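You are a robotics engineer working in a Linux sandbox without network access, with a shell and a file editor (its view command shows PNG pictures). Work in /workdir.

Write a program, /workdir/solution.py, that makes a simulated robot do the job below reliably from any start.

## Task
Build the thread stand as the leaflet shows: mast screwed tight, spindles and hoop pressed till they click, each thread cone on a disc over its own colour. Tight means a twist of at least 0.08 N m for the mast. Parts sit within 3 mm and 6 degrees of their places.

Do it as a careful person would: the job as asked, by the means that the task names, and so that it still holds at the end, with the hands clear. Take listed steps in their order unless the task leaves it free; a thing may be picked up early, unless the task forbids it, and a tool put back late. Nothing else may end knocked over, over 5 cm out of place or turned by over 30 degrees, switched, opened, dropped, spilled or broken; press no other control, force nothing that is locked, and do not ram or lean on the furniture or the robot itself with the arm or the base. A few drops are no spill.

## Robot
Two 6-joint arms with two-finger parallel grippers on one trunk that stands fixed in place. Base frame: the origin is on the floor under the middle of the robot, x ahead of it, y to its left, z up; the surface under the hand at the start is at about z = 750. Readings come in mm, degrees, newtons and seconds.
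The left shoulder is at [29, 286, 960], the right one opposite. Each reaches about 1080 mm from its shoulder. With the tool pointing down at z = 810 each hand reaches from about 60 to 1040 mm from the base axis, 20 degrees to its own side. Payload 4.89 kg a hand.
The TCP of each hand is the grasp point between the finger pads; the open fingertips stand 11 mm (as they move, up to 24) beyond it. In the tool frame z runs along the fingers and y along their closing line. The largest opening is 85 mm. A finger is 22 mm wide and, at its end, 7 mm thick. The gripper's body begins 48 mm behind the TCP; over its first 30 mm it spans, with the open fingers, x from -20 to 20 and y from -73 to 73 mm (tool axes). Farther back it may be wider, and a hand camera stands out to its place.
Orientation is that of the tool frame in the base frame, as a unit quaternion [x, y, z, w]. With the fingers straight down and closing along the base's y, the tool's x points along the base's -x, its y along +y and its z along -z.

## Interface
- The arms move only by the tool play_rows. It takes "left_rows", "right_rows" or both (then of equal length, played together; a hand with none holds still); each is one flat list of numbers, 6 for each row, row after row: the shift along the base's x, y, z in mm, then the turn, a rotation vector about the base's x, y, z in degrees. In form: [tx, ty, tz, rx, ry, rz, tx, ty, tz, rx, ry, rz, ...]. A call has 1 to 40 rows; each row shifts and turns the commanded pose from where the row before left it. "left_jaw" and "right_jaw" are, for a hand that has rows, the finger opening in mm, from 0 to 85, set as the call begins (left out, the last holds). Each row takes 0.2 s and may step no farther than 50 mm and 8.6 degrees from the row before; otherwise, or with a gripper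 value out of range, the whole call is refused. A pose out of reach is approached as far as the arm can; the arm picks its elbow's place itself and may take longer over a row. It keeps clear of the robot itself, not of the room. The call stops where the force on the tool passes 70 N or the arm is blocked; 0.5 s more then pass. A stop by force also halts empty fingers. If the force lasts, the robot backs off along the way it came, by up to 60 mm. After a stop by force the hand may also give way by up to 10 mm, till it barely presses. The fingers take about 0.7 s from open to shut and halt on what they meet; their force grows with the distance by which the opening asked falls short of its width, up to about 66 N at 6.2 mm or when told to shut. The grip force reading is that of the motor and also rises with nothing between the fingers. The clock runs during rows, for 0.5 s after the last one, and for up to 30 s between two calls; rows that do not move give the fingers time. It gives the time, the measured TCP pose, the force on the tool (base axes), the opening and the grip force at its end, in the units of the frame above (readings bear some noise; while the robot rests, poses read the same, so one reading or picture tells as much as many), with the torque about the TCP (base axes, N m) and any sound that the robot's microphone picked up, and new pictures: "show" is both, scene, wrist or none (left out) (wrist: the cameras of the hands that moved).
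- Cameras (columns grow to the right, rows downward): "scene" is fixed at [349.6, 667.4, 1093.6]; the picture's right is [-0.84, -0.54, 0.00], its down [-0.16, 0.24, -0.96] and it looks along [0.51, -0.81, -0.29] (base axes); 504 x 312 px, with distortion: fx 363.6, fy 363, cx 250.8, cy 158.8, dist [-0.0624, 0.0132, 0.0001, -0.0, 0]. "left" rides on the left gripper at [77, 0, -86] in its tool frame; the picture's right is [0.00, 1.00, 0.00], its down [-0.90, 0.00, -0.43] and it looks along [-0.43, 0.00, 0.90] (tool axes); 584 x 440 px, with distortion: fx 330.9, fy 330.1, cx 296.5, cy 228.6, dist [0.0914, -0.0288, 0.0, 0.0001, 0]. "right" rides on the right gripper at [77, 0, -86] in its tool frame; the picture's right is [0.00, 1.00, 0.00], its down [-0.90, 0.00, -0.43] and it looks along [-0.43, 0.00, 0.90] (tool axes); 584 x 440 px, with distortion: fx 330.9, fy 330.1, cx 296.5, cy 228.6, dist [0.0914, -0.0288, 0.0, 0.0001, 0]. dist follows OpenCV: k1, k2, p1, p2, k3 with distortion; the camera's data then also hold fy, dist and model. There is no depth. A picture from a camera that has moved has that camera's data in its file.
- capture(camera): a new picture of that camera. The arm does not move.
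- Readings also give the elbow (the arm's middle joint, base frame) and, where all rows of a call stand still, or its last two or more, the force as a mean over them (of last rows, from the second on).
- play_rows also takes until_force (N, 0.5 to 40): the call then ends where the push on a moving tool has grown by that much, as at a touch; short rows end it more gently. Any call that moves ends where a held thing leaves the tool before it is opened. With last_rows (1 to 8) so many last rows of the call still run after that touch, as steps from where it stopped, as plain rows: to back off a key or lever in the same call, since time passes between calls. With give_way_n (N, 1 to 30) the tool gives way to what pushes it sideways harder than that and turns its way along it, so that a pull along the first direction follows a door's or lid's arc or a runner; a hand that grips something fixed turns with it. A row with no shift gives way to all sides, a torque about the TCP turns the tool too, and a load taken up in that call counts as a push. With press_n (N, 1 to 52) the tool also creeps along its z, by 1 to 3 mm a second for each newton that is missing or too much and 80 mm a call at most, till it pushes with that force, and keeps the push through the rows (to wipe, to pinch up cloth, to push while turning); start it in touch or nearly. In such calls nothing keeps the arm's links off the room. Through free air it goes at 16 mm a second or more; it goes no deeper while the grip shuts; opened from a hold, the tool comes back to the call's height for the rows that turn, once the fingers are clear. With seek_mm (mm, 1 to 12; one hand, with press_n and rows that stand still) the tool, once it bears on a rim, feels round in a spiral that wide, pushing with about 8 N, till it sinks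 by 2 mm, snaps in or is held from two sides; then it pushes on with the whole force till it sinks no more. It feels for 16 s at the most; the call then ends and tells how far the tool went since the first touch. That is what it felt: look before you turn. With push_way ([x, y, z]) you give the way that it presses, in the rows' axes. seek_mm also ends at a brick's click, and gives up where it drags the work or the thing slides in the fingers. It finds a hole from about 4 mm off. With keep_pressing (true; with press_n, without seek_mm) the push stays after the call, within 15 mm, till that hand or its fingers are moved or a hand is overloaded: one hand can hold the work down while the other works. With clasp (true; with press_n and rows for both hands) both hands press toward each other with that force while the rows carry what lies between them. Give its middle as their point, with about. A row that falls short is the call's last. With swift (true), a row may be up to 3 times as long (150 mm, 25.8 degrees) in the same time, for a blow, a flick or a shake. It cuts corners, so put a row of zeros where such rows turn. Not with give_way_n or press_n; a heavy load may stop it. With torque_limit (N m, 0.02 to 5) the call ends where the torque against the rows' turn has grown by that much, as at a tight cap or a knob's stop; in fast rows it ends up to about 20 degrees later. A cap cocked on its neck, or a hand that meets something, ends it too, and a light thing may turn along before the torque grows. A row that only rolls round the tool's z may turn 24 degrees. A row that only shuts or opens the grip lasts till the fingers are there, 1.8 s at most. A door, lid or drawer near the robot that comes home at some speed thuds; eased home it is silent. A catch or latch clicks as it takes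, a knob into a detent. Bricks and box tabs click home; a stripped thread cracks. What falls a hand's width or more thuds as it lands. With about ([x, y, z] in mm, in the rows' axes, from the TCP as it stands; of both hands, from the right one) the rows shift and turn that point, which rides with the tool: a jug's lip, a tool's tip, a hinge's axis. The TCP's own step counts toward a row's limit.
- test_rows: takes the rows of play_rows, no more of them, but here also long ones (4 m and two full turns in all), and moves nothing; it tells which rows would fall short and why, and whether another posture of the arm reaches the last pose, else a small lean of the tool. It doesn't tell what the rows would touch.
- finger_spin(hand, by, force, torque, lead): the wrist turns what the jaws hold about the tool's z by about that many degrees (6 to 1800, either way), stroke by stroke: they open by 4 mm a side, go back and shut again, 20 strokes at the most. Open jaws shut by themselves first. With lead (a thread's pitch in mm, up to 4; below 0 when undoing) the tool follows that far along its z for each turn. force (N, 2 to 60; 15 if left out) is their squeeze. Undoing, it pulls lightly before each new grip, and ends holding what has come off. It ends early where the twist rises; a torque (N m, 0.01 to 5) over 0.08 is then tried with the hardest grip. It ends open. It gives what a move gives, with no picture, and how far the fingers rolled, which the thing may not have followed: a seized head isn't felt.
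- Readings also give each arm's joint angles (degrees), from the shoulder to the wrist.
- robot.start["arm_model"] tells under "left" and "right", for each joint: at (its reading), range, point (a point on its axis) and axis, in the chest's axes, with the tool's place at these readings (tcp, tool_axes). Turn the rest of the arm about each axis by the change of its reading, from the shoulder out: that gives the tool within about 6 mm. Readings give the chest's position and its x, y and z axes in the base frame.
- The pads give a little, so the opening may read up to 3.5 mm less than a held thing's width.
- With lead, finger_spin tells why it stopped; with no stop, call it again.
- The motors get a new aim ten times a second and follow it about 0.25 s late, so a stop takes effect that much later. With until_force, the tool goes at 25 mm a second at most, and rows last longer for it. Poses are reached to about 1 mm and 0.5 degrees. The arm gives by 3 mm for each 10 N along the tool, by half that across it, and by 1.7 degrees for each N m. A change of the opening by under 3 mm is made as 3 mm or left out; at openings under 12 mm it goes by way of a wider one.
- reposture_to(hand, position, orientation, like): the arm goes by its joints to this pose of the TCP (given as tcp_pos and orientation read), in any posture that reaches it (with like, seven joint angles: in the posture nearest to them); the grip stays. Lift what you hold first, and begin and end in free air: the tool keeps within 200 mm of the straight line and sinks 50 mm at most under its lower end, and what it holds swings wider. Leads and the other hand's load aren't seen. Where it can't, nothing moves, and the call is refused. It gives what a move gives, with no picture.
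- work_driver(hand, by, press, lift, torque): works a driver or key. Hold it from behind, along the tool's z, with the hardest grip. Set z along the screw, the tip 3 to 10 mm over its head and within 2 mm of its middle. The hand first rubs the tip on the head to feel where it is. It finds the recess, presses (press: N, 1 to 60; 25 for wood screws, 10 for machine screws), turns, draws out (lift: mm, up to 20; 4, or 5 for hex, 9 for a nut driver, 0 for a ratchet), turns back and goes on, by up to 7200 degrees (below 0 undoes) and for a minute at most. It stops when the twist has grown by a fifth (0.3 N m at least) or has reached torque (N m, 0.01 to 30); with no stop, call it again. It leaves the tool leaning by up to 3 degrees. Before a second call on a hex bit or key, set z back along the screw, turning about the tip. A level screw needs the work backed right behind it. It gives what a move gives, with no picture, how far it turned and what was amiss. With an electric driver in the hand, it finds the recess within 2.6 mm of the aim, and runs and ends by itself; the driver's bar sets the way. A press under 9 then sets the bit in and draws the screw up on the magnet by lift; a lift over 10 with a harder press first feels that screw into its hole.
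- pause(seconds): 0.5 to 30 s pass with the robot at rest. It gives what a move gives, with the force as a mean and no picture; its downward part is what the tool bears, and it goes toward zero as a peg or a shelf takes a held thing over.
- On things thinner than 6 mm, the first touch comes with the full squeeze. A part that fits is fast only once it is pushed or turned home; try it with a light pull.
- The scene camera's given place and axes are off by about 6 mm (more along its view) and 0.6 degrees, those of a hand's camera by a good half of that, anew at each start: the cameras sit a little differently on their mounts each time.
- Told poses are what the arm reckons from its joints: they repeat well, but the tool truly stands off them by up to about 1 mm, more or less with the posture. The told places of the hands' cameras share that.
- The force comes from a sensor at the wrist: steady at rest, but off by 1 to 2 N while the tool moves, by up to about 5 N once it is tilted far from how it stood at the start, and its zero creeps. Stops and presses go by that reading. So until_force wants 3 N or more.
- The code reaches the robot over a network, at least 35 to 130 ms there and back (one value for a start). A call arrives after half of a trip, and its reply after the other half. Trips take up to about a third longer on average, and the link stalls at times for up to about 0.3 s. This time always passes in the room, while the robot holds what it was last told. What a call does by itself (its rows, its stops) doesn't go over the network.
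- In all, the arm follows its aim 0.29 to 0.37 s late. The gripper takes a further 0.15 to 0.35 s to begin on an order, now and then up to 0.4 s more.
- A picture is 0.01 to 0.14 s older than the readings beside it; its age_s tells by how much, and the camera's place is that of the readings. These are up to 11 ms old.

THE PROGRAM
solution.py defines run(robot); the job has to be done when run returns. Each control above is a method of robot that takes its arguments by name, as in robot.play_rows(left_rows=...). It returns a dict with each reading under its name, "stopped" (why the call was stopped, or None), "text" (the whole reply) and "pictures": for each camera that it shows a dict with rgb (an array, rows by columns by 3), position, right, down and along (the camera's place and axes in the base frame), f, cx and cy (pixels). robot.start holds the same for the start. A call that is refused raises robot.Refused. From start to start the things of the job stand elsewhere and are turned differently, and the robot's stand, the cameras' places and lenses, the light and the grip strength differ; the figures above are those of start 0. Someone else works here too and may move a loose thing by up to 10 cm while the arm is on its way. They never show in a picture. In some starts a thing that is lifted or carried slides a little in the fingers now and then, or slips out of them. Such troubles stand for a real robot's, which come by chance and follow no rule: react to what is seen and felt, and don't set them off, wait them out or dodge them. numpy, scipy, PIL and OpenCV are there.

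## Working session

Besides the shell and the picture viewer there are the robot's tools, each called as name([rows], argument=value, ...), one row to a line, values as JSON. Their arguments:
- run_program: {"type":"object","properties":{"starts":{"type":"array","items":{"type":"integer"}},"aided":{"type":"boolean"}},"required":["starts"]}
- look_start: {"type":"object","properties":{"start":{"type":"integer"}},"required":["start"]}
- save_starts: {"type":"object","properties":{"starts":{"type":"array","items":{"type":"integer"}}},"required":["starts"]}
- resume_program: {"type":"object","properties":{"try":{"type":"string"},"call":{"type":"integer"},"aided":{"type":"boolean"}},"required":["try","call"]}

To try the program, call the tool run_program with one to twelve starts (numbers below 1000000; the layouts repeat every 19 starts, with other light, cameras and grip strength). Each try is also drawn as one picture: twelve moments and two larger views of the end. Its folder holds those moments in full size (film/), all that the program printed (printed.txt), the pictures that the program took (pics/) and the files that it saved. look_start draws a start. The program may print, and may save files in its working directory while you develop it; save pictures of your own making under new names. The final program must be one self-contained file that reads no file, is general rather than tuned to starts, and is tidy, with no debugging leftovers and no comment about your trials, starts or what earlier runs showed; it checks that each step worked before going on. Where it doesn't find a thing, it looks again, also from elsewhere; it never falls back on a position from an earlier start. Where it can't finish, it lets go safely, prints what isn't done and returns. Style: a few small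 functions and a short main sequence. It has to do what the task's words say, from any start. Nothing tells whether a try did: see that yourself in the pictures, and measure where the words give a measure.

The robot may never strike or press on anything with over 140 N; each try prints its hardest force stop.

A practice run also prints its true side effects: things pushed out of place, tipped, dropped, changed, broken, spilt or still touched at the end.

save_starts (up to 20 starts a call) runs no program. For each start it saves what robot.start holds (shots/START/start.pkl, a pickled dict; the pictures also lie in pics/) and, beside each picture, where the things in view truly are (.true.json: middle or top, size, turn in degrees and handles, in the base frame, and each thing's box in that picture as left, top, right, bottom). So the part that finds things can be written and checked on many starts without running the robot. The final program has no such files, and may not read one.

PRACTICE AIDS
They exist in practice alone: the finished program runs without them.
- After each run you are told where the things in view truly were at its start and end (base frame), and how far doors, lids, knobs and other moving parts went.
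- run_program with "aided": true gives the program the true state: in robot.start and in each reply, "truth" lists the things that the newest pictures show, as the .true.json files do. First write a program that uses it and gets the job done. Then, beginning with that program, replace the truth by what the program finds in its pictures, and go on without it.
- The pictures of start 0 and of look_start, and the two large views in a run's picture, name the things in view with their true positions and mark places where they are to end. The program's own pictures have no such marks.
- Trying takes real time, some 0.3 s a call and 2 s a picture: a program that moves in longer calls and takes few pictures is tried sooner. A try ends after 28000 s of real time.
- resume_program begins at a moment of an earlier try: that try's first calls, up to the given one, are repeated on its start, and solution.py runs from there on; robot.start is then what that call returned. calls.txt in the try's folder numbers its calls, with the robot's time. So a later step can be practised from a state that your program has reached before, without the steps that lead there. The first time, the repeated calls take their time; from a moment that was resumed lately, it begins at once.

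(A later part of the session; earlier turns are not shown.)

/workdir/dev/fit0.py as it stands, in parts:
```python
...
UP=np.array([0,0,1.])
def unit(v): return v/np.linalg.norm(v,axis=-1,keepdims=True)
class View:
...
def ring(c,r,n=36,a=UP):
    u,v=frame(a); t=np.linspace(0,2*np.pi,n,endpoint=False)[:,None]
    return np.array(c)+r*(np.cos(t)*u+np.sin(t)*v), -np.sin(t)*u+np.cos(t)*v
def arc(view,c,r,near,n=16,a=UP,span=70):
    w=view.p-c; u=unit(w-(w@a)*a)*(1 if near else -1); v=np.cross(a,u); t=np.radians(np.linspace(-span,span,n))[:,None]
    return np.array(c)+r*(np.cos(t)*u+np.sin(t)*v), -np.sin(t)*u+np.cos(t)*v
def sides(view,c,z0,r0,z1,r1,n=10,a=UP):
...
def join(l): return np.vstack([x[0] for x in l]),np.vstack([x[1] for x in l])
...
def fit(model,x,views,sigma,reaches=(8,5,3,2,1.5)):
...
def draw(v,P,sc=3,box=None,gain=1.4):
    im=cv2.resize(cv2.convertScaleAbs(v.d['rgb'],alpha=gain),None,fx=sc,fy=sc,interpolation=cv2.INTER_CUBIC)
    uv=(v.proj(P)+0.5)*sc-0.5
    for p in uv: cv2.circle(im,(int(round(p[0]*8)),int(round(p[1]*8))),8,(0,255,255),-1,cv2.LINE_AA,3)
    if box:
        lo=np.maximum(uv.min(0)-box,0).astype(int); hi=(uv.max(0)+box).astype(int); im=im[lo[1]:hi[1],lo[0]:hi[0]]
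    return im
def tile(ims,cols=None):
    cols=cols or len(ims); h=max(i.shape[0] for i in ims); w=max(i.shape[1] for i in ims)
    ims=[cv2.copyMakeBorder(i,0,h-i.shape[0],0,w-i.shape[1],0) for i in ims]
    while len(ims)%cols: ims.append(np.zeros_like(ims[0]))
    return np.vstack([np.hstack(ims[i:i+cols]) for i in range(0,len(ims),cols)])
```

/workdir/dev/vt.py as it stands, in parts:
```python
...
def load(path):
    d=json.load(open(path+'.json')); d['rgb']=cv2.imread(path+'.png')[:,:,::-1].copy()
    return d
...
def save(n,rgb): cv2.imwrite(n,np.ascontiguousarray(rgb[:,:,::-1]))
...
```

View /workdir/tmp/a.png

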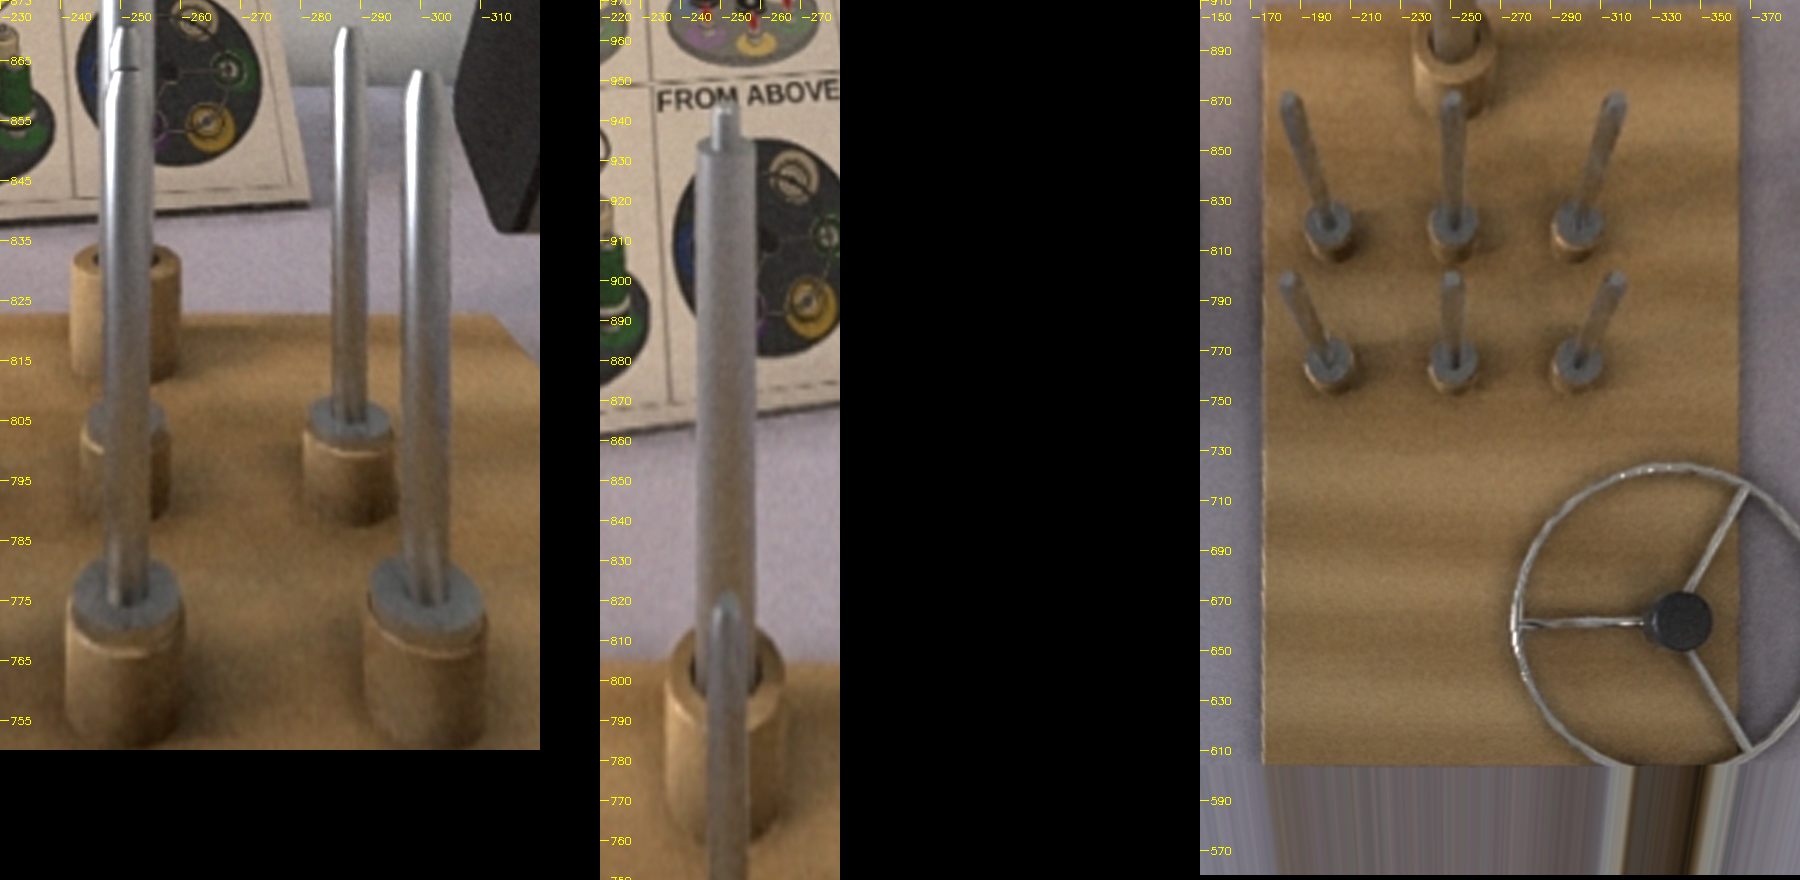

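```bash
cd /workdir; cat > dev/m2.py <<'EOF'
import sys,glob; sys.path.insert(0,'dev')
from vt import load,save,grid
from fit0 import *
np.set_printoptions(precision=2,suppress=True,linewidth=170)
fix=np.array([-0.15,-2.35,5.2,-0.17,-0.07,0.12])
W={k:View(load('runs/003_start0/pics/%s_right'%k),fix) for k in ['000','010','011','013','014','015']}
W.update({k+'b':View(load('runs/004_start0/pics/%s_right'%k),fix) for k in ['018','019','021','023','024','035']})
def mast(x,v):
    c=np.array([x[0],x[1],0])
    return join([sides(v,c,830,x[2],925,x[2],20),arc(v,c+UP*x[3],x[4],False,8,span=70),arc(v,c+UP*x[3],x[4],True,12),sides(v,c,765,x[4],785,x[4],6),ring(c+UP*x[5],x[2],12),sides(v,c,x[5]+3,x[6],x[5]+9,x[6],4),arc(v,c+UP*x[7],x[6]-.5,False,6)])
vs=[W[k] for k in ['010','011','023b']]
x,e,q=fit(mast,[875,-250.5,7.2,792,15,931,3,943],vs,np.array([5]*8),(6,4,3,2,1.5)); print('mast',x,e,q)
ims=[draw(v,mast(x,v)[0],3,20) for v in vs]
def sp(x,v):
    l=[]
    for i in (0,1):
      for j in (-1,1):
        c=np.array([x[0]+i*x[2],x[1]+j*x[3],0])
        l+=[sides(v,c,790,x[4],850,x[4],10),ring(c+UP*x[5],x[6],16),arc(v,c+UP*x[7],x[8],False,6),arc(v,c+UP*x[9],10,True,8)]
    return join(l)
vs=[W[k] for k in ['000','010','011','013','015','023b']]
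x,e,q=fit(sp,[765.5,-250.5,55,50,4,776,9,863,2,772],vs,np.array([5]*10),(4,3,2,1.5)); print('spindle',x,e,q)
ims+=[draw(W['013'],sp(x,W['013'])[0],3,20)]
def hoop(x,v):
    c=np.array([x[0],x[1],0])
    l=[ring(c+UP*x[2],x[3]+x[4],60),ring(c+UP*x[2],x[3]-x[4],60),ring(c+UP*x[5],x[6],24),sides(v,c,x[7]+4,x[6],x[5]-2,x[6],6),arc(v,c+UP*x[7],x[6],True,10)]
    return join(l)
vs=[W[k] for k in ['000','014','015']]
x,e,q=fit(hoop,[660,-340,764,68,2,784,12,758],vs,np.array([5]*8),(12,8,6,4,3,2,1.5)); print('hoop',x,e,q)
save('tmp/a.png',np.vstack([cv2.resize(tile(ims),None,fx=1,fy=1)[:700]]))
save('tmp/b.png',tile([draw(v,hoop(x,v)[0],2.5,20) for v in vs[1:]]))
EOF
python3 dev/m2.py
```

```text
mast [ 881.56 -251.58    7.65  791.6    15.72  928.38    1.37  943.06] 0.22372845153347704 0.7789473684210526
spindle [ 765.78 -251.19   55.01   49.83    3.75  775.35    9.08  862.19    2.11  772.31] 0.3949490508222852 0.742639040348964
hoop [ 659.89 -340.81  760.78   64.04    0.    783.05   11.24  758.32] 0.5688290184010415 0.5720430107526882
```

View /workdir/tmp/b.png

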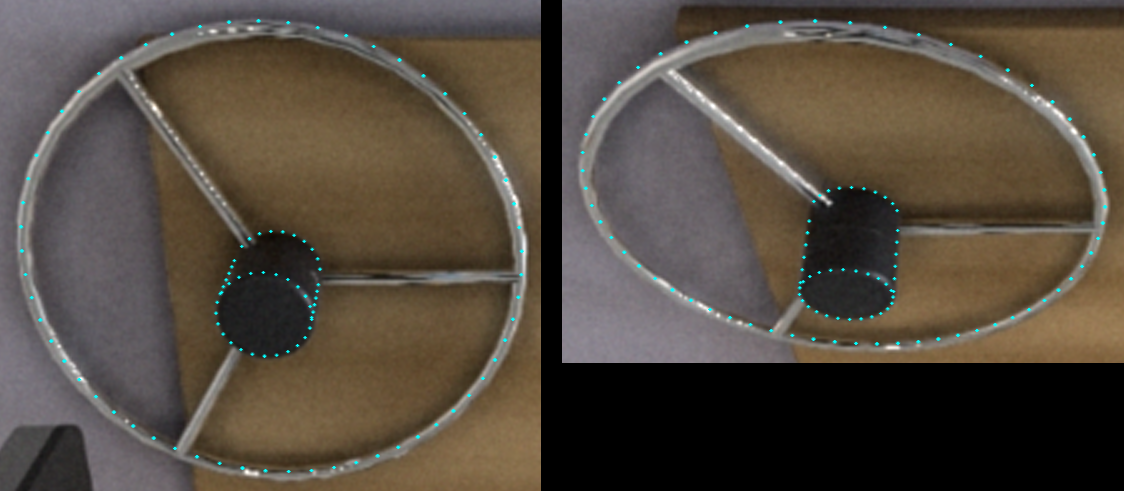

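```bash
cd /workdir; cat > dev/arm0.py <<'EOF'
import numpy as np, time
from scipy.spatial.transform import Rotation as Rot
from fit0 import *
np.set_printoptions(precision=2,suppress=True,linewidth=170)
DOWN = Rot.from_quat([0,1,0,0])
def E(ax,a): return Rot.from_euler(ax,a,degrees=True)
def ori(yaw,tilt=0): return E('z',yaw)*E('y',-tilt)*DOWN
KEEP=('stopped','sound','click','turn','felt','touch','roll','twist','seek','sank','short','left the')
class Arm:
    def __init__(s,robot,h):
        s.robot=robot; s.h=h; s.r=robot.start; s.fix=np.zeros(6)
    @property
    def p(s): return np.array(s.r[s.h+'_tcp_pos'])
    @property
    def R(s): return Rot.from_quat(s.r[s.h+'_orientation'])
    def log(s,tag):
        r=s.r; h=s.h
        extra={k:v for k,v in r.items() if not k.startswith(('left_','right_','chest','left joints','right joints')) and k not in('text','pictures','truth','clock','arm_model') and v is not None}
        lines=[l for l in r['text'].split('\n') if not l.startswith(('left_','right_','chest','clock','left joints','right joints','truth','pictures'))]
        print('%s %s t=%.0f'%(tag,h[0],r['clock']),s.p,'F',r[h+'_ft_force'],'M',r[h+'_moment'],'w',r[h+'_grip_width'],r[h+'_finger_force'],lines or '',extra if extra else '')
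    def rows(s,rows,jaw=None,tag='',**kw):
        if jaw is not None: kw[s.h+'_jaw']=jaw
        s.r=s.robot.play_rows(**{s.h+'_rows':[float(x) for x in np.ravel(rows)]},**kw); s.log(tag); return s.r
    def go(s,p,R=None,step=45,still=3,tag='go',**kw):
        d=np.array(p)-s.p; w=np.zeros(3) if R is None else (R*s.R.inv()).as_rotvec(degrees=True)
        n=int(max(1,np.ceil(np.linalg.norm(d)/step),np.ceil(np.linalg.norm(w)/8)))
        return s.rows([np.r_[d,w]/n]*n+[np.zeros(6)]*still,tag=tag+str(np.round(p,1)),**kw)
    def by(s,d,**kw): return s.go(s.p+d,**kw)
    def jaw(s,w,n=6): return s.rows(np.zeros((n,6)),jaw=w,tag='jaw')
    def snap(s): return View(s.robot.capture(camera=s.h)['pictures'][s.h],s.fix)
    def look(s,target,dist,pitch=25.5,yaw=0,**kw):
        R=ori(yaw,pitch-25.5); p=np.array(target)-dist*R.apply([-0.43,0,0.903])-R.apply([77,0,-86])
        s.go(p,R,**kw); return s.snap()
def basem(x,v):
    c=x[:3]; l=[]
    for k in range(6):
        a=np.radians(x[3]+60*k); e=np.array([np.cos(a),np.sin(a),0]); s=c+64*e
        l+= [ring(c+69*e,26,40),ring(s+UP*13,10,16)]
    return join(l)
def fitbase(x,vs):
    x,e,q=fit(basem,x,vs,np.array([5,5,3,3.]),(8,5,3,2,1.5)); print('base',x,e,q); return x
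def socket(x,k):
    a=np.radians(x[3]+60*k); return x[:3]+64*np.array([np.cos(a),np.sin(a),0])+13*UP
EOF
cat > solution.py <<'EOF'
import sys; sys.path.insert(0,'/workdir/dev')
from arm0 import *
def run(robot):
    t0=time.time()
    A=Arm(robot,'right'); A.fix=np.array([-0.15,-2.35,5.2,-0.17,-0.07,0.12])
    v=A.look([700,-34,770],250)
    B=fitbase([700.7,-35,762,-34],[v])
    # small corrections
    p=A.p
    for d in ([.5,0,0],[0,.5,0],[-.3,-.3,0]): A.by(d)
    m=np.array([881.0,-251.3,758]); R=ori(0,15)
    A.go([800,-251,1020],R,jaw=40)
    A.go(m+[0,0,215],R); A.snap()
    g=m+[0,0,165]-R.apply([0,0,5])
    A.go(g,R,step=15); A.go(g,R); A.jaw(0); A.snap()
    A.by([0,0,50],step=10); A.snap()
    off=g-m
    top=B[:3]+[0,0,24]
    A.go(top+off+[0,0,25],R); A.go(top+off+[0,0,5],R,step=10); A.snap()
    A.by([0,0,-20],step=2,until_force=6,still=0,tag='touch')
    print('bottom',A.p-off)
    A.rows(np.zeros((3,6)),tag='wait'); A.snap()
    A.jaw(22); A.snap()
    R2=ori(0); c=A.p-off
    A.go([top[0],top[1],c[2]+165],R2,step=5); A.snap()
    for i in range(3):
        A.r=robot.finger_spin(hand='right',by=1440,force=20,torque=0.15,lead=1.0); A.log('spin')
        A.snap()
        if 'twist' in A.r['text']: break
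    print(A.r['text'])
    print(time.time()-t0)
EOF
```

```text
(no output)
```

resume_program(try="004_start0", call=26)

```text
start 0: the program ran to its end; ended at 103 s after 30 calls; force stops 0; side effects: none; picture: runs/005_start0/film.png
truly, at the start (base frame, mm): thread stand base middle [826.0, -34.0, 768.0], turned -79.0 degrees; cone disc middle [650.0, 268.0, 763.0], turned -90.0 degrees; purple thread cone middle [877.0, 200.0, 792.0], turned -90.0 degrees; cone disc middle [650.0, 200.0, 763.0], turned -90.0 degrees; yellow thread cone middle [805.0, 268.0, 792.0], turned -90.0 degrees; cone disc middle [635.0, 126.0, 763.0], turned 176.0 degrees; green thread cone middle [877.0, 132.0, 792.0], turned -90.0 degrees; cone disc middle [712.0, 277.0, 763.0], turned -155.0 degrees; cream thread cone middle [805.0, 132.0, 792.0], turned -90.0 degrees; cone disc middle [722.0, 200.0, 763.0], turned -90.0 degrees; red thread cone middle [860.0, 283.0, 792.0], turned 86.0 degrees; cone disc middle [722.0, 132.0, 763.0], turned -90.0 degrees; blue thread cone middle [805.0, 200.0, 792.0], turned -90.0 degrees; spindle middle [765.0, -200.0, 813.0], turned -90.0 degrees; spindle middle [765.0, -250.0, 813.0], turned -90.0 degrees; spindle middle [765.0, -300.0, 813.0], turned -90.0 degrees
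truly, at the end (base frame, mm): thread stand base middle [700.0, -34.0, 768.0], turned -34.0 degrees; cone disc middle [650.0, 268.0, 763.0], turned -90.0 degrees; purple thread cone middle [877.0, 200.0, 792.0], turned -90.0 degrees; cone disc middle [650.0, 200.0, 763.0], turned -90.0 degrees; yellow thread cone middle [805.0, 268.0, 792.0], turned -90.0 degrees; cone disc middle [635.0, 126.0, 763.0], turned 176.0 degrees; green thread cone middle [877.0, 132.0, 792.0], turned -90.0 degrees; cone disc middle [712.0, 277.0, 763.0], turned -155.0 degrees; cream thread cone middle [805.0, 132.0, 792.0], turned -90.0 degrees; cone disc middle [722.0, 200.0, 763.0], turned -90.0 degrees; red thread cone middle [860.0, 283.0, 792.0], turned 86.0 degrees; cone disc middle [722.0, 132.0, 763.0], turned -90.0 degrees; blue thread cone middle [805.0, 200.0, 792.0], turned -90.0 degrees; spindle middle [765.0, -200.0, 813.0], turned -90.0 degrees; spindle middle [765.0, -250.0, 813.0], turned -90.0 degrees; spindle middle [765.0, -300.0, 813.0], turned -90.0 degrees
0.2] M [-0.03, -0.15, 0.01] w 16.1 66.3 ["stopped in row 6 (right hand): the force on the tool changed by as much as was asked; the commanded pose now lies on the row's line, as far along as the tool got"] {'stopped': "stopped in row 6 (right hand): the force on the tool changed by as much as was asked; the commanded pose now lies on the row's line, as far along as the tool got", 'stopped in row 6 (right hand)': "the force on the tool changed by as much as was asked; the commanded pose now lies on the row's line, as far along as the tool got"}
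bottom [700.19 -34.8  785.67]
wait r t=92 [698.9 -34.8 955.5] F [-0.6, 0.5, -0.6] M [-0.02, -0.13, 0.0] w 16.1 65.0  
jaw r t=94 [699.  -34.8 955.5] F [-0.8, 0.4, -0.1] M [-0.05, -0.1, 0.01] w 22.4 0.1  
go[700.9 -34.6 950.7] r t=96 [701.1 -34.4 950.2] F [-0.8, 0.2, 0.2] M [-0.03, -0.11, 0.0] w 22.4 0.0  
spin r t=98 [701.1 -34.4 950.3] F [-0.6, 0.3, 0.4] M [-0.05, -0.08, 0.0] w 0.0 52.6 ['fingers rolled: 0.0', 'strokes: 0', 'stopped: the jaws are shut, and hold nothing'] {'stopped': 'the jaws are shut, and hold nothing', 'fingers rolled': 0.0, 'strokes': 0}
spin r t=101 [701.2 -34.5 950.3] F [-1.0, 0.3, 0.3] M [-0.03, -0.14, 0.0] w 0.0 52.9 ['fingers rolled: 0.0', 'strokes: 0', 'stopped: the jaws are shut, and hold nothing'] {'stopped': 'the jaws are shut, and hold nothing', 'fingers rolled': 0.0, 'strokes': 0}
spin r t=103 [701.1 -34.4 950.3] F [-0.8, 0.2, 0.3] M [-0.04, -0.11, 0.01] w 0.0 52.7 ['fingers rolled: 0.0', 'strokes: 0', 'stopped: the jaws are shut, and hold nothing'] {'stopped': 'the jaws are shut, and hold nothing', 'fingers rolled': 0.0, 'strokes': 0}
clock: 102.9
left_tcp_pos: [559.6, 400.2, 1099.7]
left_orientation: [-0.001, 1.0, -0.002, -0.001]
left_ft_force: [0.1, 0.6, 0.2]
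left_mean force: [0.07, 0.73, 0.23]
left_moment: [-0.09, 0.03, 0.01]
left_grip_width: 85.3
left_finger_force: 0.0
left_joint angles: [-13.3, -1.0, 0.0, 97.3, 96.2, 89.9, -13.3]
left_elbow: [54.0, 411.1, 1385.0]
right_tcp_pos: [701.1, -34.4, 950.3]
right_orientation: [0.0, 1.0, 0.0, 0.003]
right_ft_force: [-0.8, 0.2, 0.3]
right_mean force: [-0.75, 0.31, 0.36]
right_moment: [-0.04, -0.11, 0.01]
right_grip_width: 0.0
right_finger_force: 52.7
right_joint angles: [20.7, 37.3, 0.0, 68.4, 106.1, 90.1, 20.7]
right_elbow: [297.9, -322.0, 1298.0]
chest position: [-0.1, 0.1, 959.9]
chest axes: [[1.0, 0.0, 0.0], [0.0, 1.0, 0.0], [0.0, 0.0, 1.0]]
fingers rolled: 0.0
strokes: 0
stopped: the jaws are shut, and hold nothing
56.487260580062866
```

```bash
cd /workdir; head -20 runs/005_start0/printed.txt | cut -c1-170; cat > dev/sheet.py <<'EOF'
import sys,glob,cv2,numpy as np,os
# sheet.py dir out cols scale names...
d,cols,sc=sys.argv[1],int(sys.argv[2]),float(sys.argv[3])
fs=sorted(glob.glob(d+'/*.png'))
sel=sys.argv[4:]
if sel and ':' in sel[0]: a,b=sel[0].split(':'); fs=fs[int(a or 0):int(b) if b else None]
elif sel: fs=[f for f in fs if any(os.path.basename(f).startswith(s) for s in sel)]
ims=[]
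for f in fs:
    im=cv2.imread(f); im=(255*(im/255.)**0.75).astype(np.uint8)
    im=cv2.resize(im,None,fx=sc,fy=sc,interpolation=cv2.INTER_CUBIC if sc>1 else cv2.INTER_AREA)
    cv2.putText(im,os.path.basename(f)[:-4],(4,14),0,0.45,(0,255,255),1); ims.append(im)
h=max(i.shape[0] for i in ims); w=max(i.shape[1] for i in ims)
ims=[cv2.copyMakeBorder(i,0,h-i.shape[0],0,w-i.shape[1],0) for i in ims]
while len(ims)%cols: ims.append(np.zeros_like(ims[0]))
cv2.imwrite('/workdir/tmp/a.png',np.vstack([np.hstack(ims[i:i+cols]) for i in range(0,len(ims),cols)]))
EOF
ls runs/005_start0/pics/*.png | xargs -n1 basename | tr '\n' ' '; python3 dev/sheet.py runs/005_start0/pics 3 0.9 -10:-4
```

```text
go[669.5 -34.  909.8] r t=67 [670.1 -34.  909.5] F [-0.5, 0.4, 0.7] M [-0.06, -0.06, 0.01] w 45.2 0.0  
base [700.91 -34.56 762.05 -34.44] 0.10741554955906538 0.9752321981424149
go[670.6 -34.  909.5] r t=69 [670.2 -34.  909.5] F [-0.6, 0.3, 0.4] M [-0.03, -0.09, 0.01] w 45.2 0.1  
go[670.2 -33.5 909.5] r t=70 [670.6 -33.5 909.2] F [-0.9, 0.2, 0.7] M [-0.04, -0.13, 0.0] w 45.2 0.2  
go[670.3 -33.8 909.2] r t=72 [670.  -33.9 909.7] F [-0.9, 0.2, 0.6] M [-0.02, -0.13, 0.01] w 45.2 0.1  
go[ 800 -251 1020] r t=74 [ 800.3 -250.7 1020.4] F [-1.0, 0.0, -0.3] M [-0.01, -0.12, 0.0] w 40.3 0.1  
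go[ 881.  -251.3  973. ] r t=76 [ 880.8 -251.4  972.5] F [-0.8, 0.1, -0.2] M [-0.02, -0.1, 0.0] w 40.3 0.1  
go[ 879.7 -251.3  927.8] r t=78 [ 879.3 -251.1  928.1] F [-0.2, 0.4, -0.2] M [-0.05, -0.02, 0.01] w 40.3 0.1  
go[ 879.7 -251.3  927.8] r t=80 [ 879.8 -251.7  927.4] F [-0.4, 0.3, -0.1] M [-0.05, -0.04, 0.0] w 40.3 0.1  
jaw r t=82 [ 879.8 -251.6  927.5] F [-0.3, 0.8, 0.0] M [-0.03, -0.03, 0.0] w 16.1 65.5  
go[ 879.8 -251.6  977.5] r t=84 [ 879.9 -251.7  977.9] F [-0.7, 0.3, -1.4] M [-0.05, -0.1, -0.02] w 16.1 65.6  
go[699.6 -34.6 980.9] r t=87 [699.9 -34.2 980.4] F [-0.4, -0.1, -0.8] M [0.0, -0.04, 0.01] w 16.1 65.9  
go[699.6 -34.6 960.9] r t=89 [699.  -34.6 960.8] F [-0.9, 0.8, -1.8] M [-0.13, -0.14, -0.02] w 16.1 65.7  
touch[699.  -34.6 940.8] r t=91 [698.9 -34.8 955.5] F [-0.5, 0.4, -0.2] M [-0.03, -0.15, 0.01] w 16.1 66.3 ["stopped in row 6 (right hand): the force on the tool changed 
bottom [700.19 -34.8  785.67]
wait r t=92 [698.9 -34.8 955.5] F [-0.6, 0.5, -0.6] M [-0.02, -0.13, 0.0] w 16.1 65.0  
jaw r t=94 [699.  -34.8 955.5] F [-0.8, 0.4, -0.1] M [-0.05, -0.1, 0.01] w 22.4 0.1  
go[700.9 -34.6 950.7] r t=96 [701.1 -34.4 950.2] F [-0.8, 0.2, 0.2] M [-0.03, -0.11, 0.0] w 22.4 0.0  
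spin r t=98 [701.1 -34.4 950.3] F [-0.6, 0.3, 0.4] M [-0.05, -0.08, 0.0] w 0.0 52.6 ['fingers rolled: 0.0', 'strokes: 0', 'stopped: the jaws are shut, and hold nothing'] 
spin r t=101 [701.2 -34.5 950.3] F [-1.0, 0.3, 0.3] M [-0.03, -0.14, 0.0] w 0.0 52.9 ['fingers rolled: 0.0', 'strokes: 0', 'stopped: the jaws are shut, and hold nothing']
036_right.png 036_scene.png 038_right.png 046_right.png 051_right.png 053_right.png 057_right.png 060_right.png 063_right.png 065_right.png 067_right.png 070_right.png 072_right.png 
```

View /workdir/tmp/a.png

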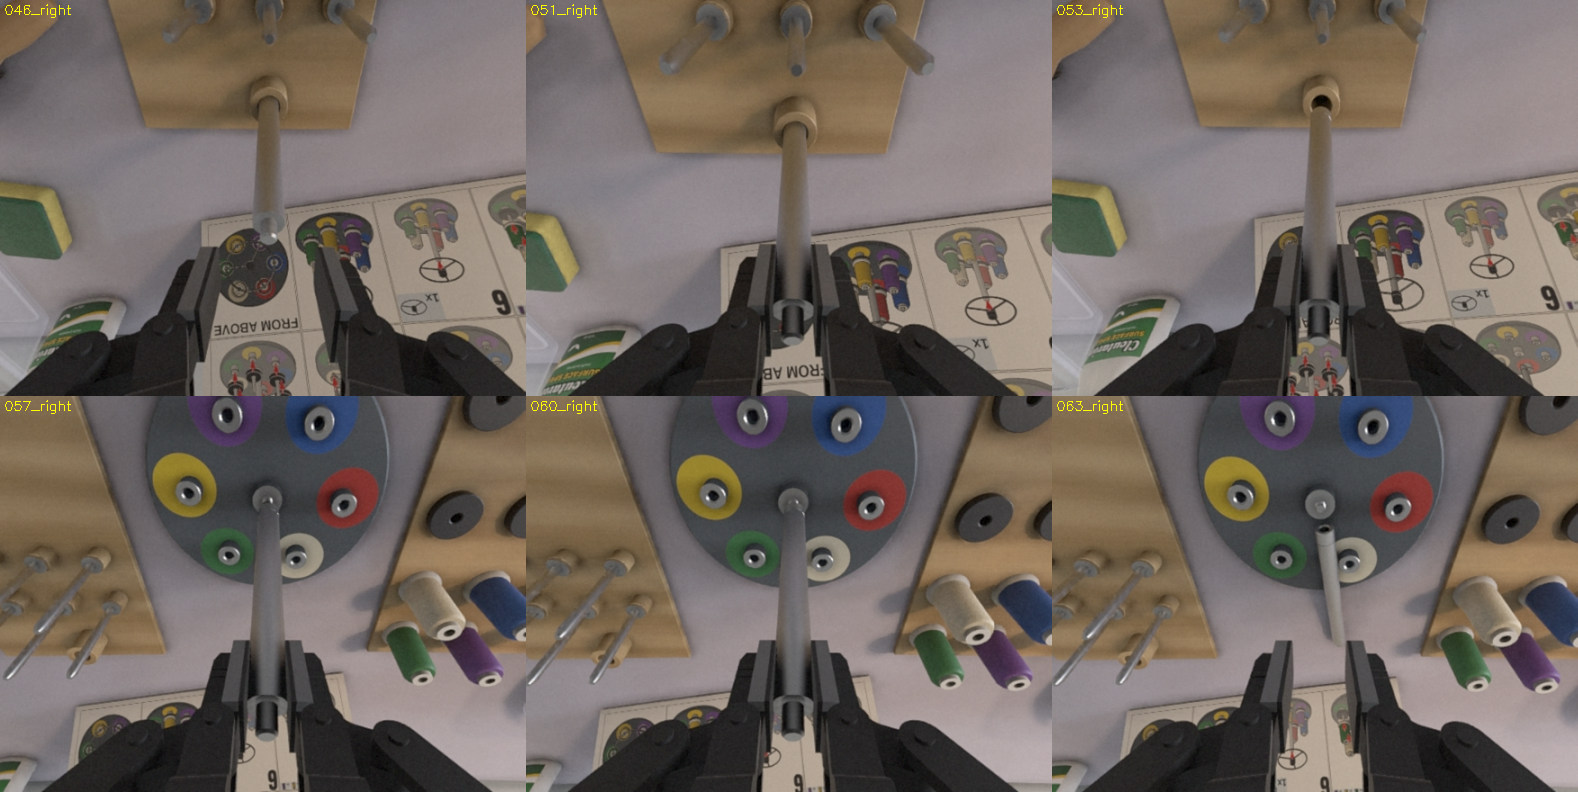

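```bash
cd /workdir; cat > dev/m3.py <<'EOF'
import sys,glob; sys.path.insert(0,'dev')
from vt import load,save,grid
from arm0 import *
fix=np.array([-0.15,-2.35,5.2,-0.17,-0.07,0.12])
W={k:View(load('runs/005_start0/pics/%s_right'%k),fix) for k in ['046','051','053','057','060','063']}
def mast(x,v):
    c=x[:3]; a=unit(np.array([x[3],x[4],1]))
    return join([sides(v,c,40 if c[2]<770 else 3,x[5],140,x[5],20,a),ring(c+a*170,x[5],16,a)]+([arc(v,c,x[5],True,10,a)] if c[2]>770 else []))
ims=[]
for k,x0 in [('046',[881,-251.3,758]),('051',[881,-251.3,758]),('053',[881,-251.3,808]),('057',[700.3,-34.6,791]),('060',[700.2,-34.8,785.7])]:
    v=W[k]; x,e,q=fit(mast,x0+[0,0,8],[v],np.array([3,3,.5,.03,.03,.02]),(5,3,2,1.5)); print(k,x[:3],x[3:5]*170,e,q)
    if k in('057','060'):
        B=fitbase([700.7,-35,762,-34],[v])
        P=np.vstack([ring(B[:3]+[0,0,14],12,24)[0],ring(B[:3]+[0,0,24],3,10)[0],ring(np.array(x0),8,16)[0]])
        ims.append(draw(v,P,8,60)); ims.append(draw(v,P[[0,6,12,18,38,42,46,34]],8,60))
v=W['063']; ims.append(draw(v,np.vstack([ring(B[:3]+[0,0,14],12,4)[0],B[:3]+[55,5,10]]),8,60))
save('tmp/a.png',tile(ims))
EOF
python3 dev/m3.py
```

```text
046 [ 890.09 -250.98  755.38] [-3.04 -0.14] 0.211414004580874 0.8679245283018868Traceback (most recent call last):
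  File "/workdir/dev/m3.py", line 11, in <module>
    v=W[k]; x,e,q=fit(mast,x0+[0,0,8],[v],np.array([3,3,.5,.03,.03,.02]),(5,3,2,1.5)); print(k,x[:3],x[3:5]*170,e,q)
                  ~~~^^^^^^^^^^^^^^^^^^^^^^^^^^^^^^^^^^^^^^^^^^^^^^^^^^^^^^^^^^^^^^^^
  File "/workdir/dev/fit0.py", line 61, in fit
    r=least_squares(res,x,loss='cauchy',f_scale=reach/4,max_nfev=12); x=r.x
    return func(*args, **kwargs)
    result = trf(vector_fun.fun, vector_fun.jac, x0, f0, J0, lb, ub, ftol, xtol,
                 gtol, max_nfev, x_scale, loss_function, tr_solver,
                 tr_options.copy(), verbose, callback=callback_wrapped)
    return trf_no_bounds(
        fun, jac, x0, f0, J0, ftol, xtol, gtol, max_nfev, x_scale,
        loss_function, tr_solver, tr_options, verbose, callback=callback)
    f_new = fun(x_new)
    self._update_fun()
    ~~~~~~~~~~~~~~~~^^
    self.f = self.fun_wrapped(xp_copy(self.x))
             ~~~~~~~~~~~~~~~~^^^^^^^^^^^^^^^^^
    return np.atleast_1d(self.fun(x))
                         ~~~~~~~~^^^
    return self.f(x, *self.args, **self.kwargs)
           ~~~~~~^^^^^^^^^^^^^^^^^^^^^^^^^^^^^^
  File "/workdir/dev/fit0.py", line 59, in res
    P=model(x,v)[0]; out.append(((v.proj(P)-uv)*n).sum(1)*w)
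                                  ~~~~~~~~~^~~
ValueError: operands could not be broadcast together with shapes (66,2) (56,2) 
```

View /workdir/tmp/a.png

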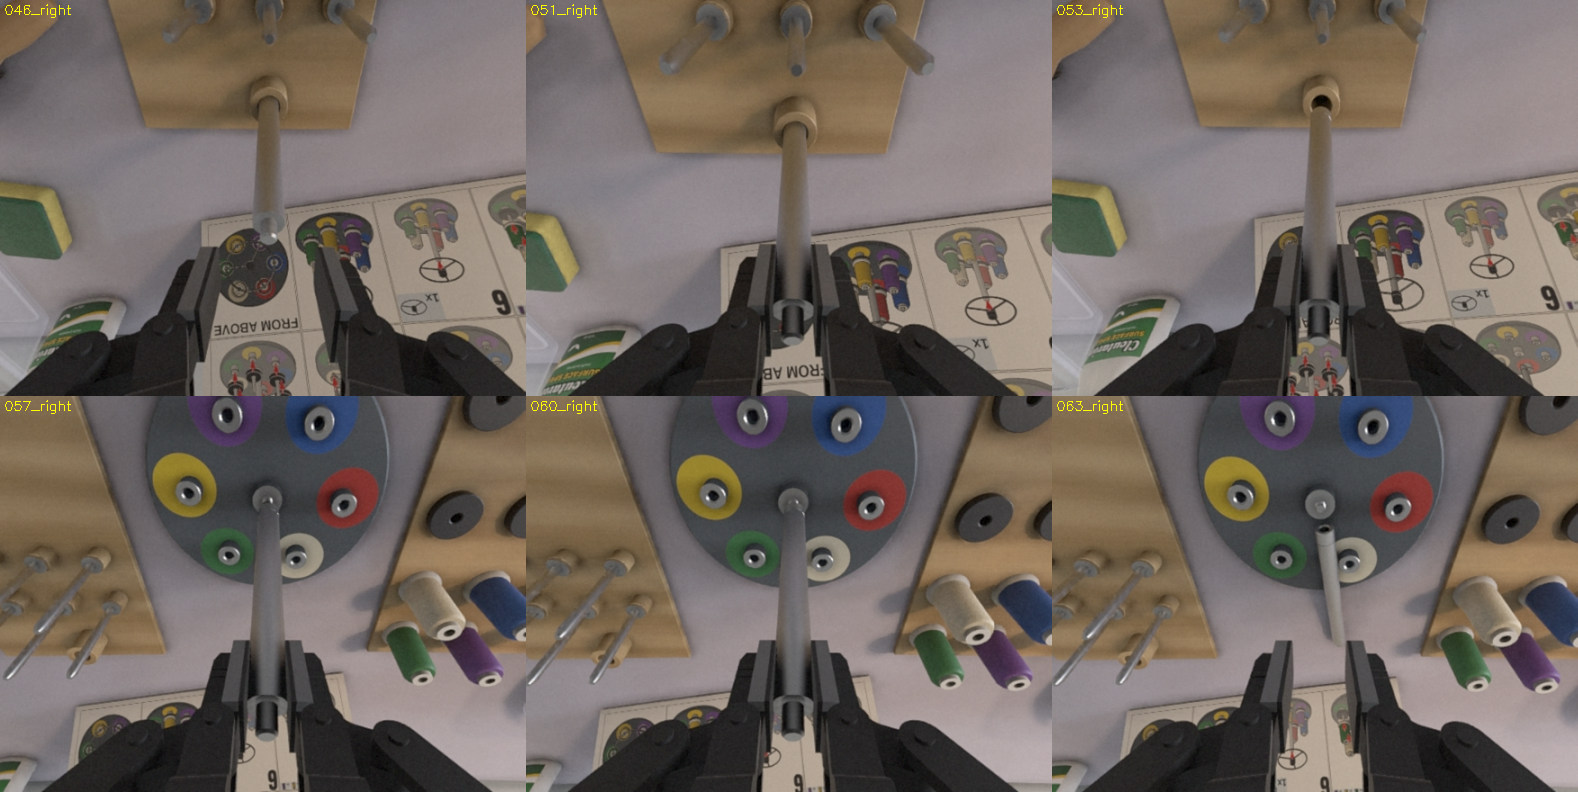

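```bash
cd /workdir; cat > dev/m3.py <<'EOF'
import sys,glob; sys.path.insert(0,'dev')
from vt import load,save,grid
from arm0 import *
fix=np.array([-0.15,-2.35,5.2,-0.17,-0.07,0.12])
W={k:View(load('runs/005_start0/pics/%s_right'%k),fix) for k in ['046','051','053','057','060','063']}
W.update({k+'a':View(load('runs/003_start0/pics/%s_right'%k),fix) for k in ['000','010','011','013']})
def cup(x,v):
    c=np.array([x[0],x[1],0])
    return join([arc(v,c+UP*x[2],x[3],True,12),sides(v,c,764,x[3],780,x[3],6),arc(v,c+UP*758,x[3],True,12),arc(v,c+UP*x[2],x[4],True,8)])
x,e,q=fit(cup,[885,-251.3,788,16,9.5],[W[k] for k in ['046','051','053','057','060','010a','011a','013a']],np.array([5.]*5),(6,4,3,2,1.5)); print('cup',x,e,q)
def mast(x,v):
    c=np.array([x[0],x[1],0])
    return join([sides(v,c,830,x[2],905,x[2],20),ring(c+UP*x[3],x[2],16),sides(v,c,x[3]+4,x[4],x[3]+9,x[4],4),ring(c+UP*x[5],x[6],10)])
x,e,q=fit(mast,[x[0],x[1],8,926,3,938,2.2],[W[k] for k in ['046','051','010a','011a']],np.array([5.]*7),(8,6,4,3,2,1.5)); print('mast',x,e,q)
ims=[draw(W[k],mast(x,W[k])[0],3,30) for k in ['046','051','011a']]
v=W['060']; ims.append(draw(v,np.vstack([ring([700.9,-34.6,776],12,4)[0],[[730,-34,786]]]),7,60))
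v=W['063']; ims.append(draw(v,np.vstack([ring([700.9,-34.6,776],12,4)[0],[[760,-24,786]]]),7,60))
save('tmp/a.png',tile(ims))
EOF
python3 dev/m3.py
```

```text
cup [ 885.83 -250.91  786.23   15.99    9.51] 0.35456109829367305 0.7425742574257426
mast [ 885.63 -251.59    7.76  926.63    3.5   937.66    2.97] 0.3823484831912952 0.7236363636363636
```

View /workdir/tmp/a.png

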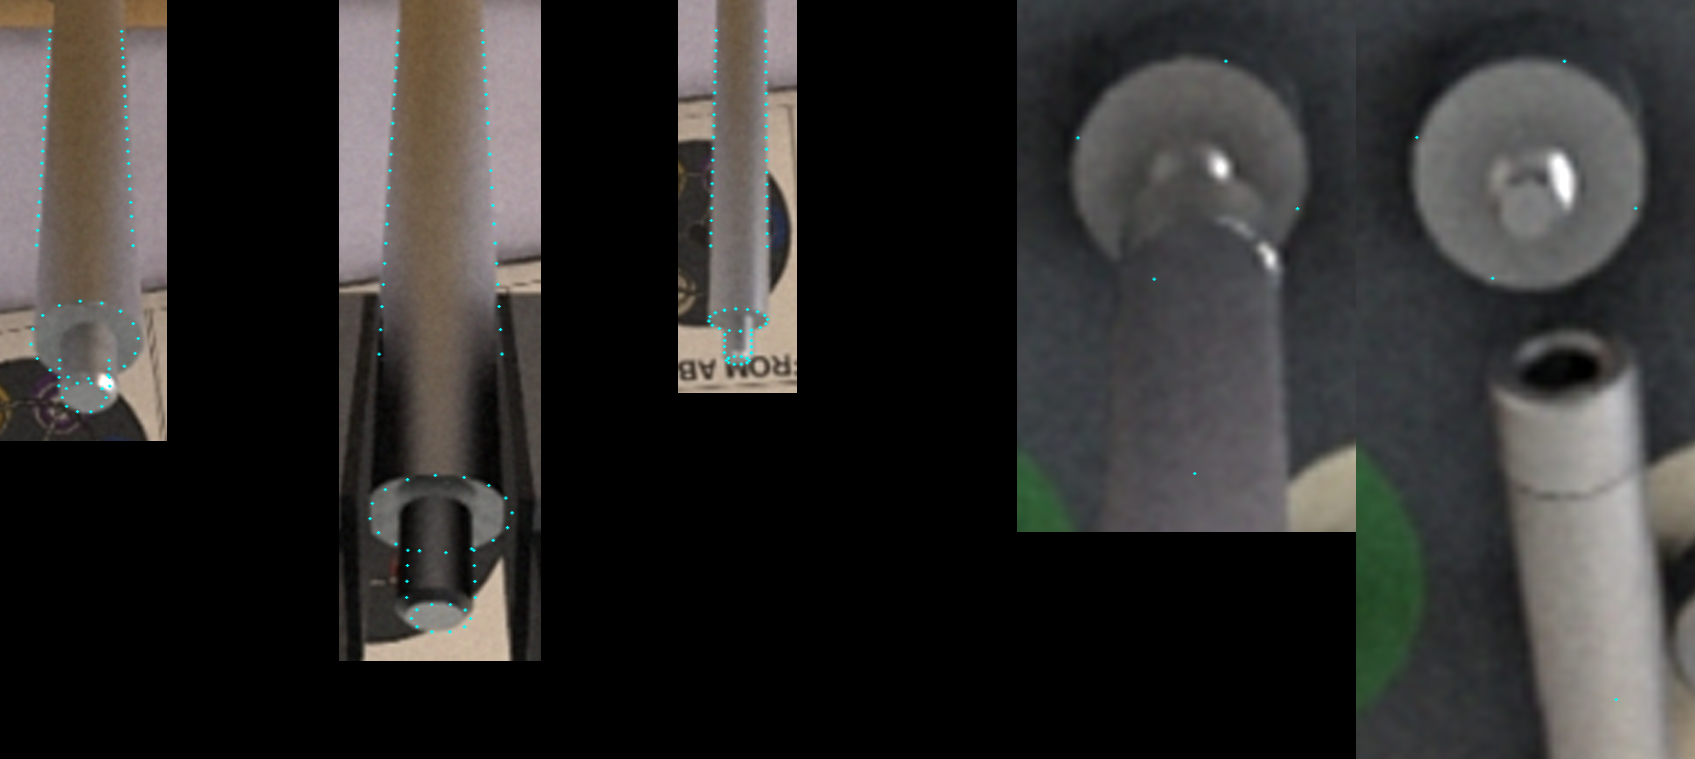

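```bash
cd /workdir; python3 - <<'EOF'
s=open('dev/arm0.py').read()
s=s.replace(",lines or '',extra if extra else '')",",[l[:110] for l in lines] or '')")
s=s.replace("class Arm:","_log=open('log.txt','w') if 'runs' in __import__('os').getcwd() else None\ndef say(*a): print(*a,file=_log,flush=True)\nclass Arm:")
s=s.replace("        print('%s %s t","        say('%s %s t").replace("print('base'","say('base'")
open('dev/arm0.py','w').write(s)
EOF
cat > solution.py <<'EOF'
import sys; sys.path.insert(0,'/workdir/dev')
from arm0 import *
def run(robot):
    t0=time.time()
    A=Arm(robot,'right'); A.fix=np.array([-0.15,-2.35,5.2,-0.17,-0.07,0.12])
    B=np.array([700.9,-34.6,762,-34.4])
    m=np.array([885.7,-251.3,758]); R=ori(0,15)
    A.go([800,-251,1020],R,jaw=40)
    A.go(m+[0,0,215],R)
    g=m+[0,0,160]-R.apply([0,0,5])
    A.go(g,R,step=15); A.go(g,R); A.jaw(0)
    off=A.p-m
    A.by([0,0,50],step=10)
    top=B[:3]+[0,0,24]
    A.go(top+off+[0,0,25],R); A.go(top+off+[0,0,5],R,step=10); A.go(top+off+[0,0,3],R); A.snap()
    A.by([0,0,-20],step=2,until_force=6,still=0,tag='touch')
    say('bottom',A.p-off)
    A.rows(np.zeros((3,6)),tag='wait'); A.snap()
    A.jaw(22); A.snap()
    R2=ori(0); c=A.p-off
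    A.go([top[0],top[1],c[2]+160],R2,step=5); A.snap()
    for i in range(3):
        A.r=robot.finger_spin(hand='right',by=1440,force=20,torque=0.15,lead=1.0); A.log('spin'); say(A.r['text'].split('chest axes')[1])
        A.snap()
        if A.r['stopped']: break
    A.jaw(40); A.by([0,0,70])
    say(time.time()-t0)
    for k,(s,yaw) in enumerate([([765.7,-201.1],0),([765.7,-251.1],0)]):
        s=np.array(s+[762.]); R=ori(0)
        A.go(s+[0,0,250],R,jaw=30); A.go(s+[0,0,130],R); A.snap(); A.go(s+[0,0,88],R,step=15); A.go(s+[0,0,88],R); A.jaw(0); A.snap()
        off=A.p-s
        A.by([0,0,130],step=25); A.snap()
        j=[5,4][k]; t=socket(B,j); ang=B[3]+60*j
        R=ori((ang+180+[-40,40][k]+180)%360-180)
        A.go(t+[0,0,240],R); A.go(t+off+[0,0,20],R); A.go(t+off+[0,0,4],R,step=8); A.go(t+off+[0,0,3],R); A.snap()
        A.by([0,0,-20],step=2,until_force=6,still=0,tag='touch'); say('tip',A.p-off-t)
        for f in (15,30,50):
            A.rows(np.zeros((8,6)),press_n=f,tag='press%d'%f); say('tip',A.p-off-t)
        A.snap(); A.by([0,0,3],step=1,until_force=5,still=0,tag='pull')
        A.jaw(24); A.go(t+[0,0,240],R); A.snap()
    say(time.time()-t0)
EOF
```

```text
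(no output)
```

resume_program(try="004_start0", call=26)

```text
start 0: the program ran to its end; ended at 335 s after 71 calls; force stops 0; side effects: none; picture: runs/006_start0/film.png
truly, at the start (base frame, mm): thread stand base middle [826.0, -34.0, 768.0], turned -79.0 degrees; cone disc middle [650.0, 268.0, 763.0], turned -90.0 degrees; purple thread cone middle [877.0, 200.0, 792.0], turned -90.0 degrees; cone disc middle [650.0, 200.0, 763.0], turned -90.0 degrees; yellow thread cone middle [805.0, 268.0, 792.0], turned -90.0 degrees; cone disc middle [635.0, 126.0, 763.0], turned 176.0 degrees; green thread cone middle [877.0, 132.0, 792.0], turned -90.0 degrees; cone disc middle [712.0, 277.0, 763.0], turned -155.0 degrees; cream thread cone middle [805.0, 132.0, 792.0], turned -90.0 degrees; cone disc middle [722.0, 200.0, 763.0], turned -90.0 degrees; red thread cone middle [860.0, 283.0, 792.0], turned 86.0 degrees; cone disc middle [722.0, 132.0, 763.0], turned -90.0 degrees; blue thread cone middle [805.0, 200.0, 792.0], turned -90.0 degrees; spindle middle [765.0, -200.0, 813.0], turned -90.0 degrees; spindle middle [765.0, -250.0, 813.0], turned -90.0 degrees; spindle middle [765.0, -300.0, 813.0], turned -90.0 degrees
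truly, at the end (base frame, mm): thread stand base middle [700.0, -34.0, 768.0], turned -34.0 degrees; cone disc middle [650.0, 268.0, 763.0], turned -90.0 degrees; purple thread cone middle [877.0, 200.0, 792.0], turned -90.0 degrees; cone disc middle [650.0, 200.0, 763.0], turned -90.0 degrees; yellow thread cone middle [805.0, 268.0, 792.0], turned -90.0 degrees; cone disc middle [635.0, 126.0, 763.0], turned 176.0 degrees; green thread cone middle [877.0, 132.0, 792.0], turned -90.0 degrees; cone disc middle [712.0, 277.0, 763.0], turned -155.0 degrees; cream thread cone middle [805.0, 132.0, 792.0], turned -90.0 degrees; cone disc middle [722.0, 200.0, 763.0], turned -90.0 degrees; red thread cone middle [860.0, 283.0, 792.0], turned 86.0 degrees; cone disc middle [722.0, 132.0, 763.0], turned -90.0 degrees; blue thread cone middle [805.0, 200.0, 792.0], turned -90.0 degrees; spindle middle [695.0, -98.0, 817.0], turned -44.0 degrees; spindle middle [642.0, -62.0, 817.0], turned -24.0 degrees; spindle middle [765.0, -300.0, 813.0], turned -90.0 degrees
```

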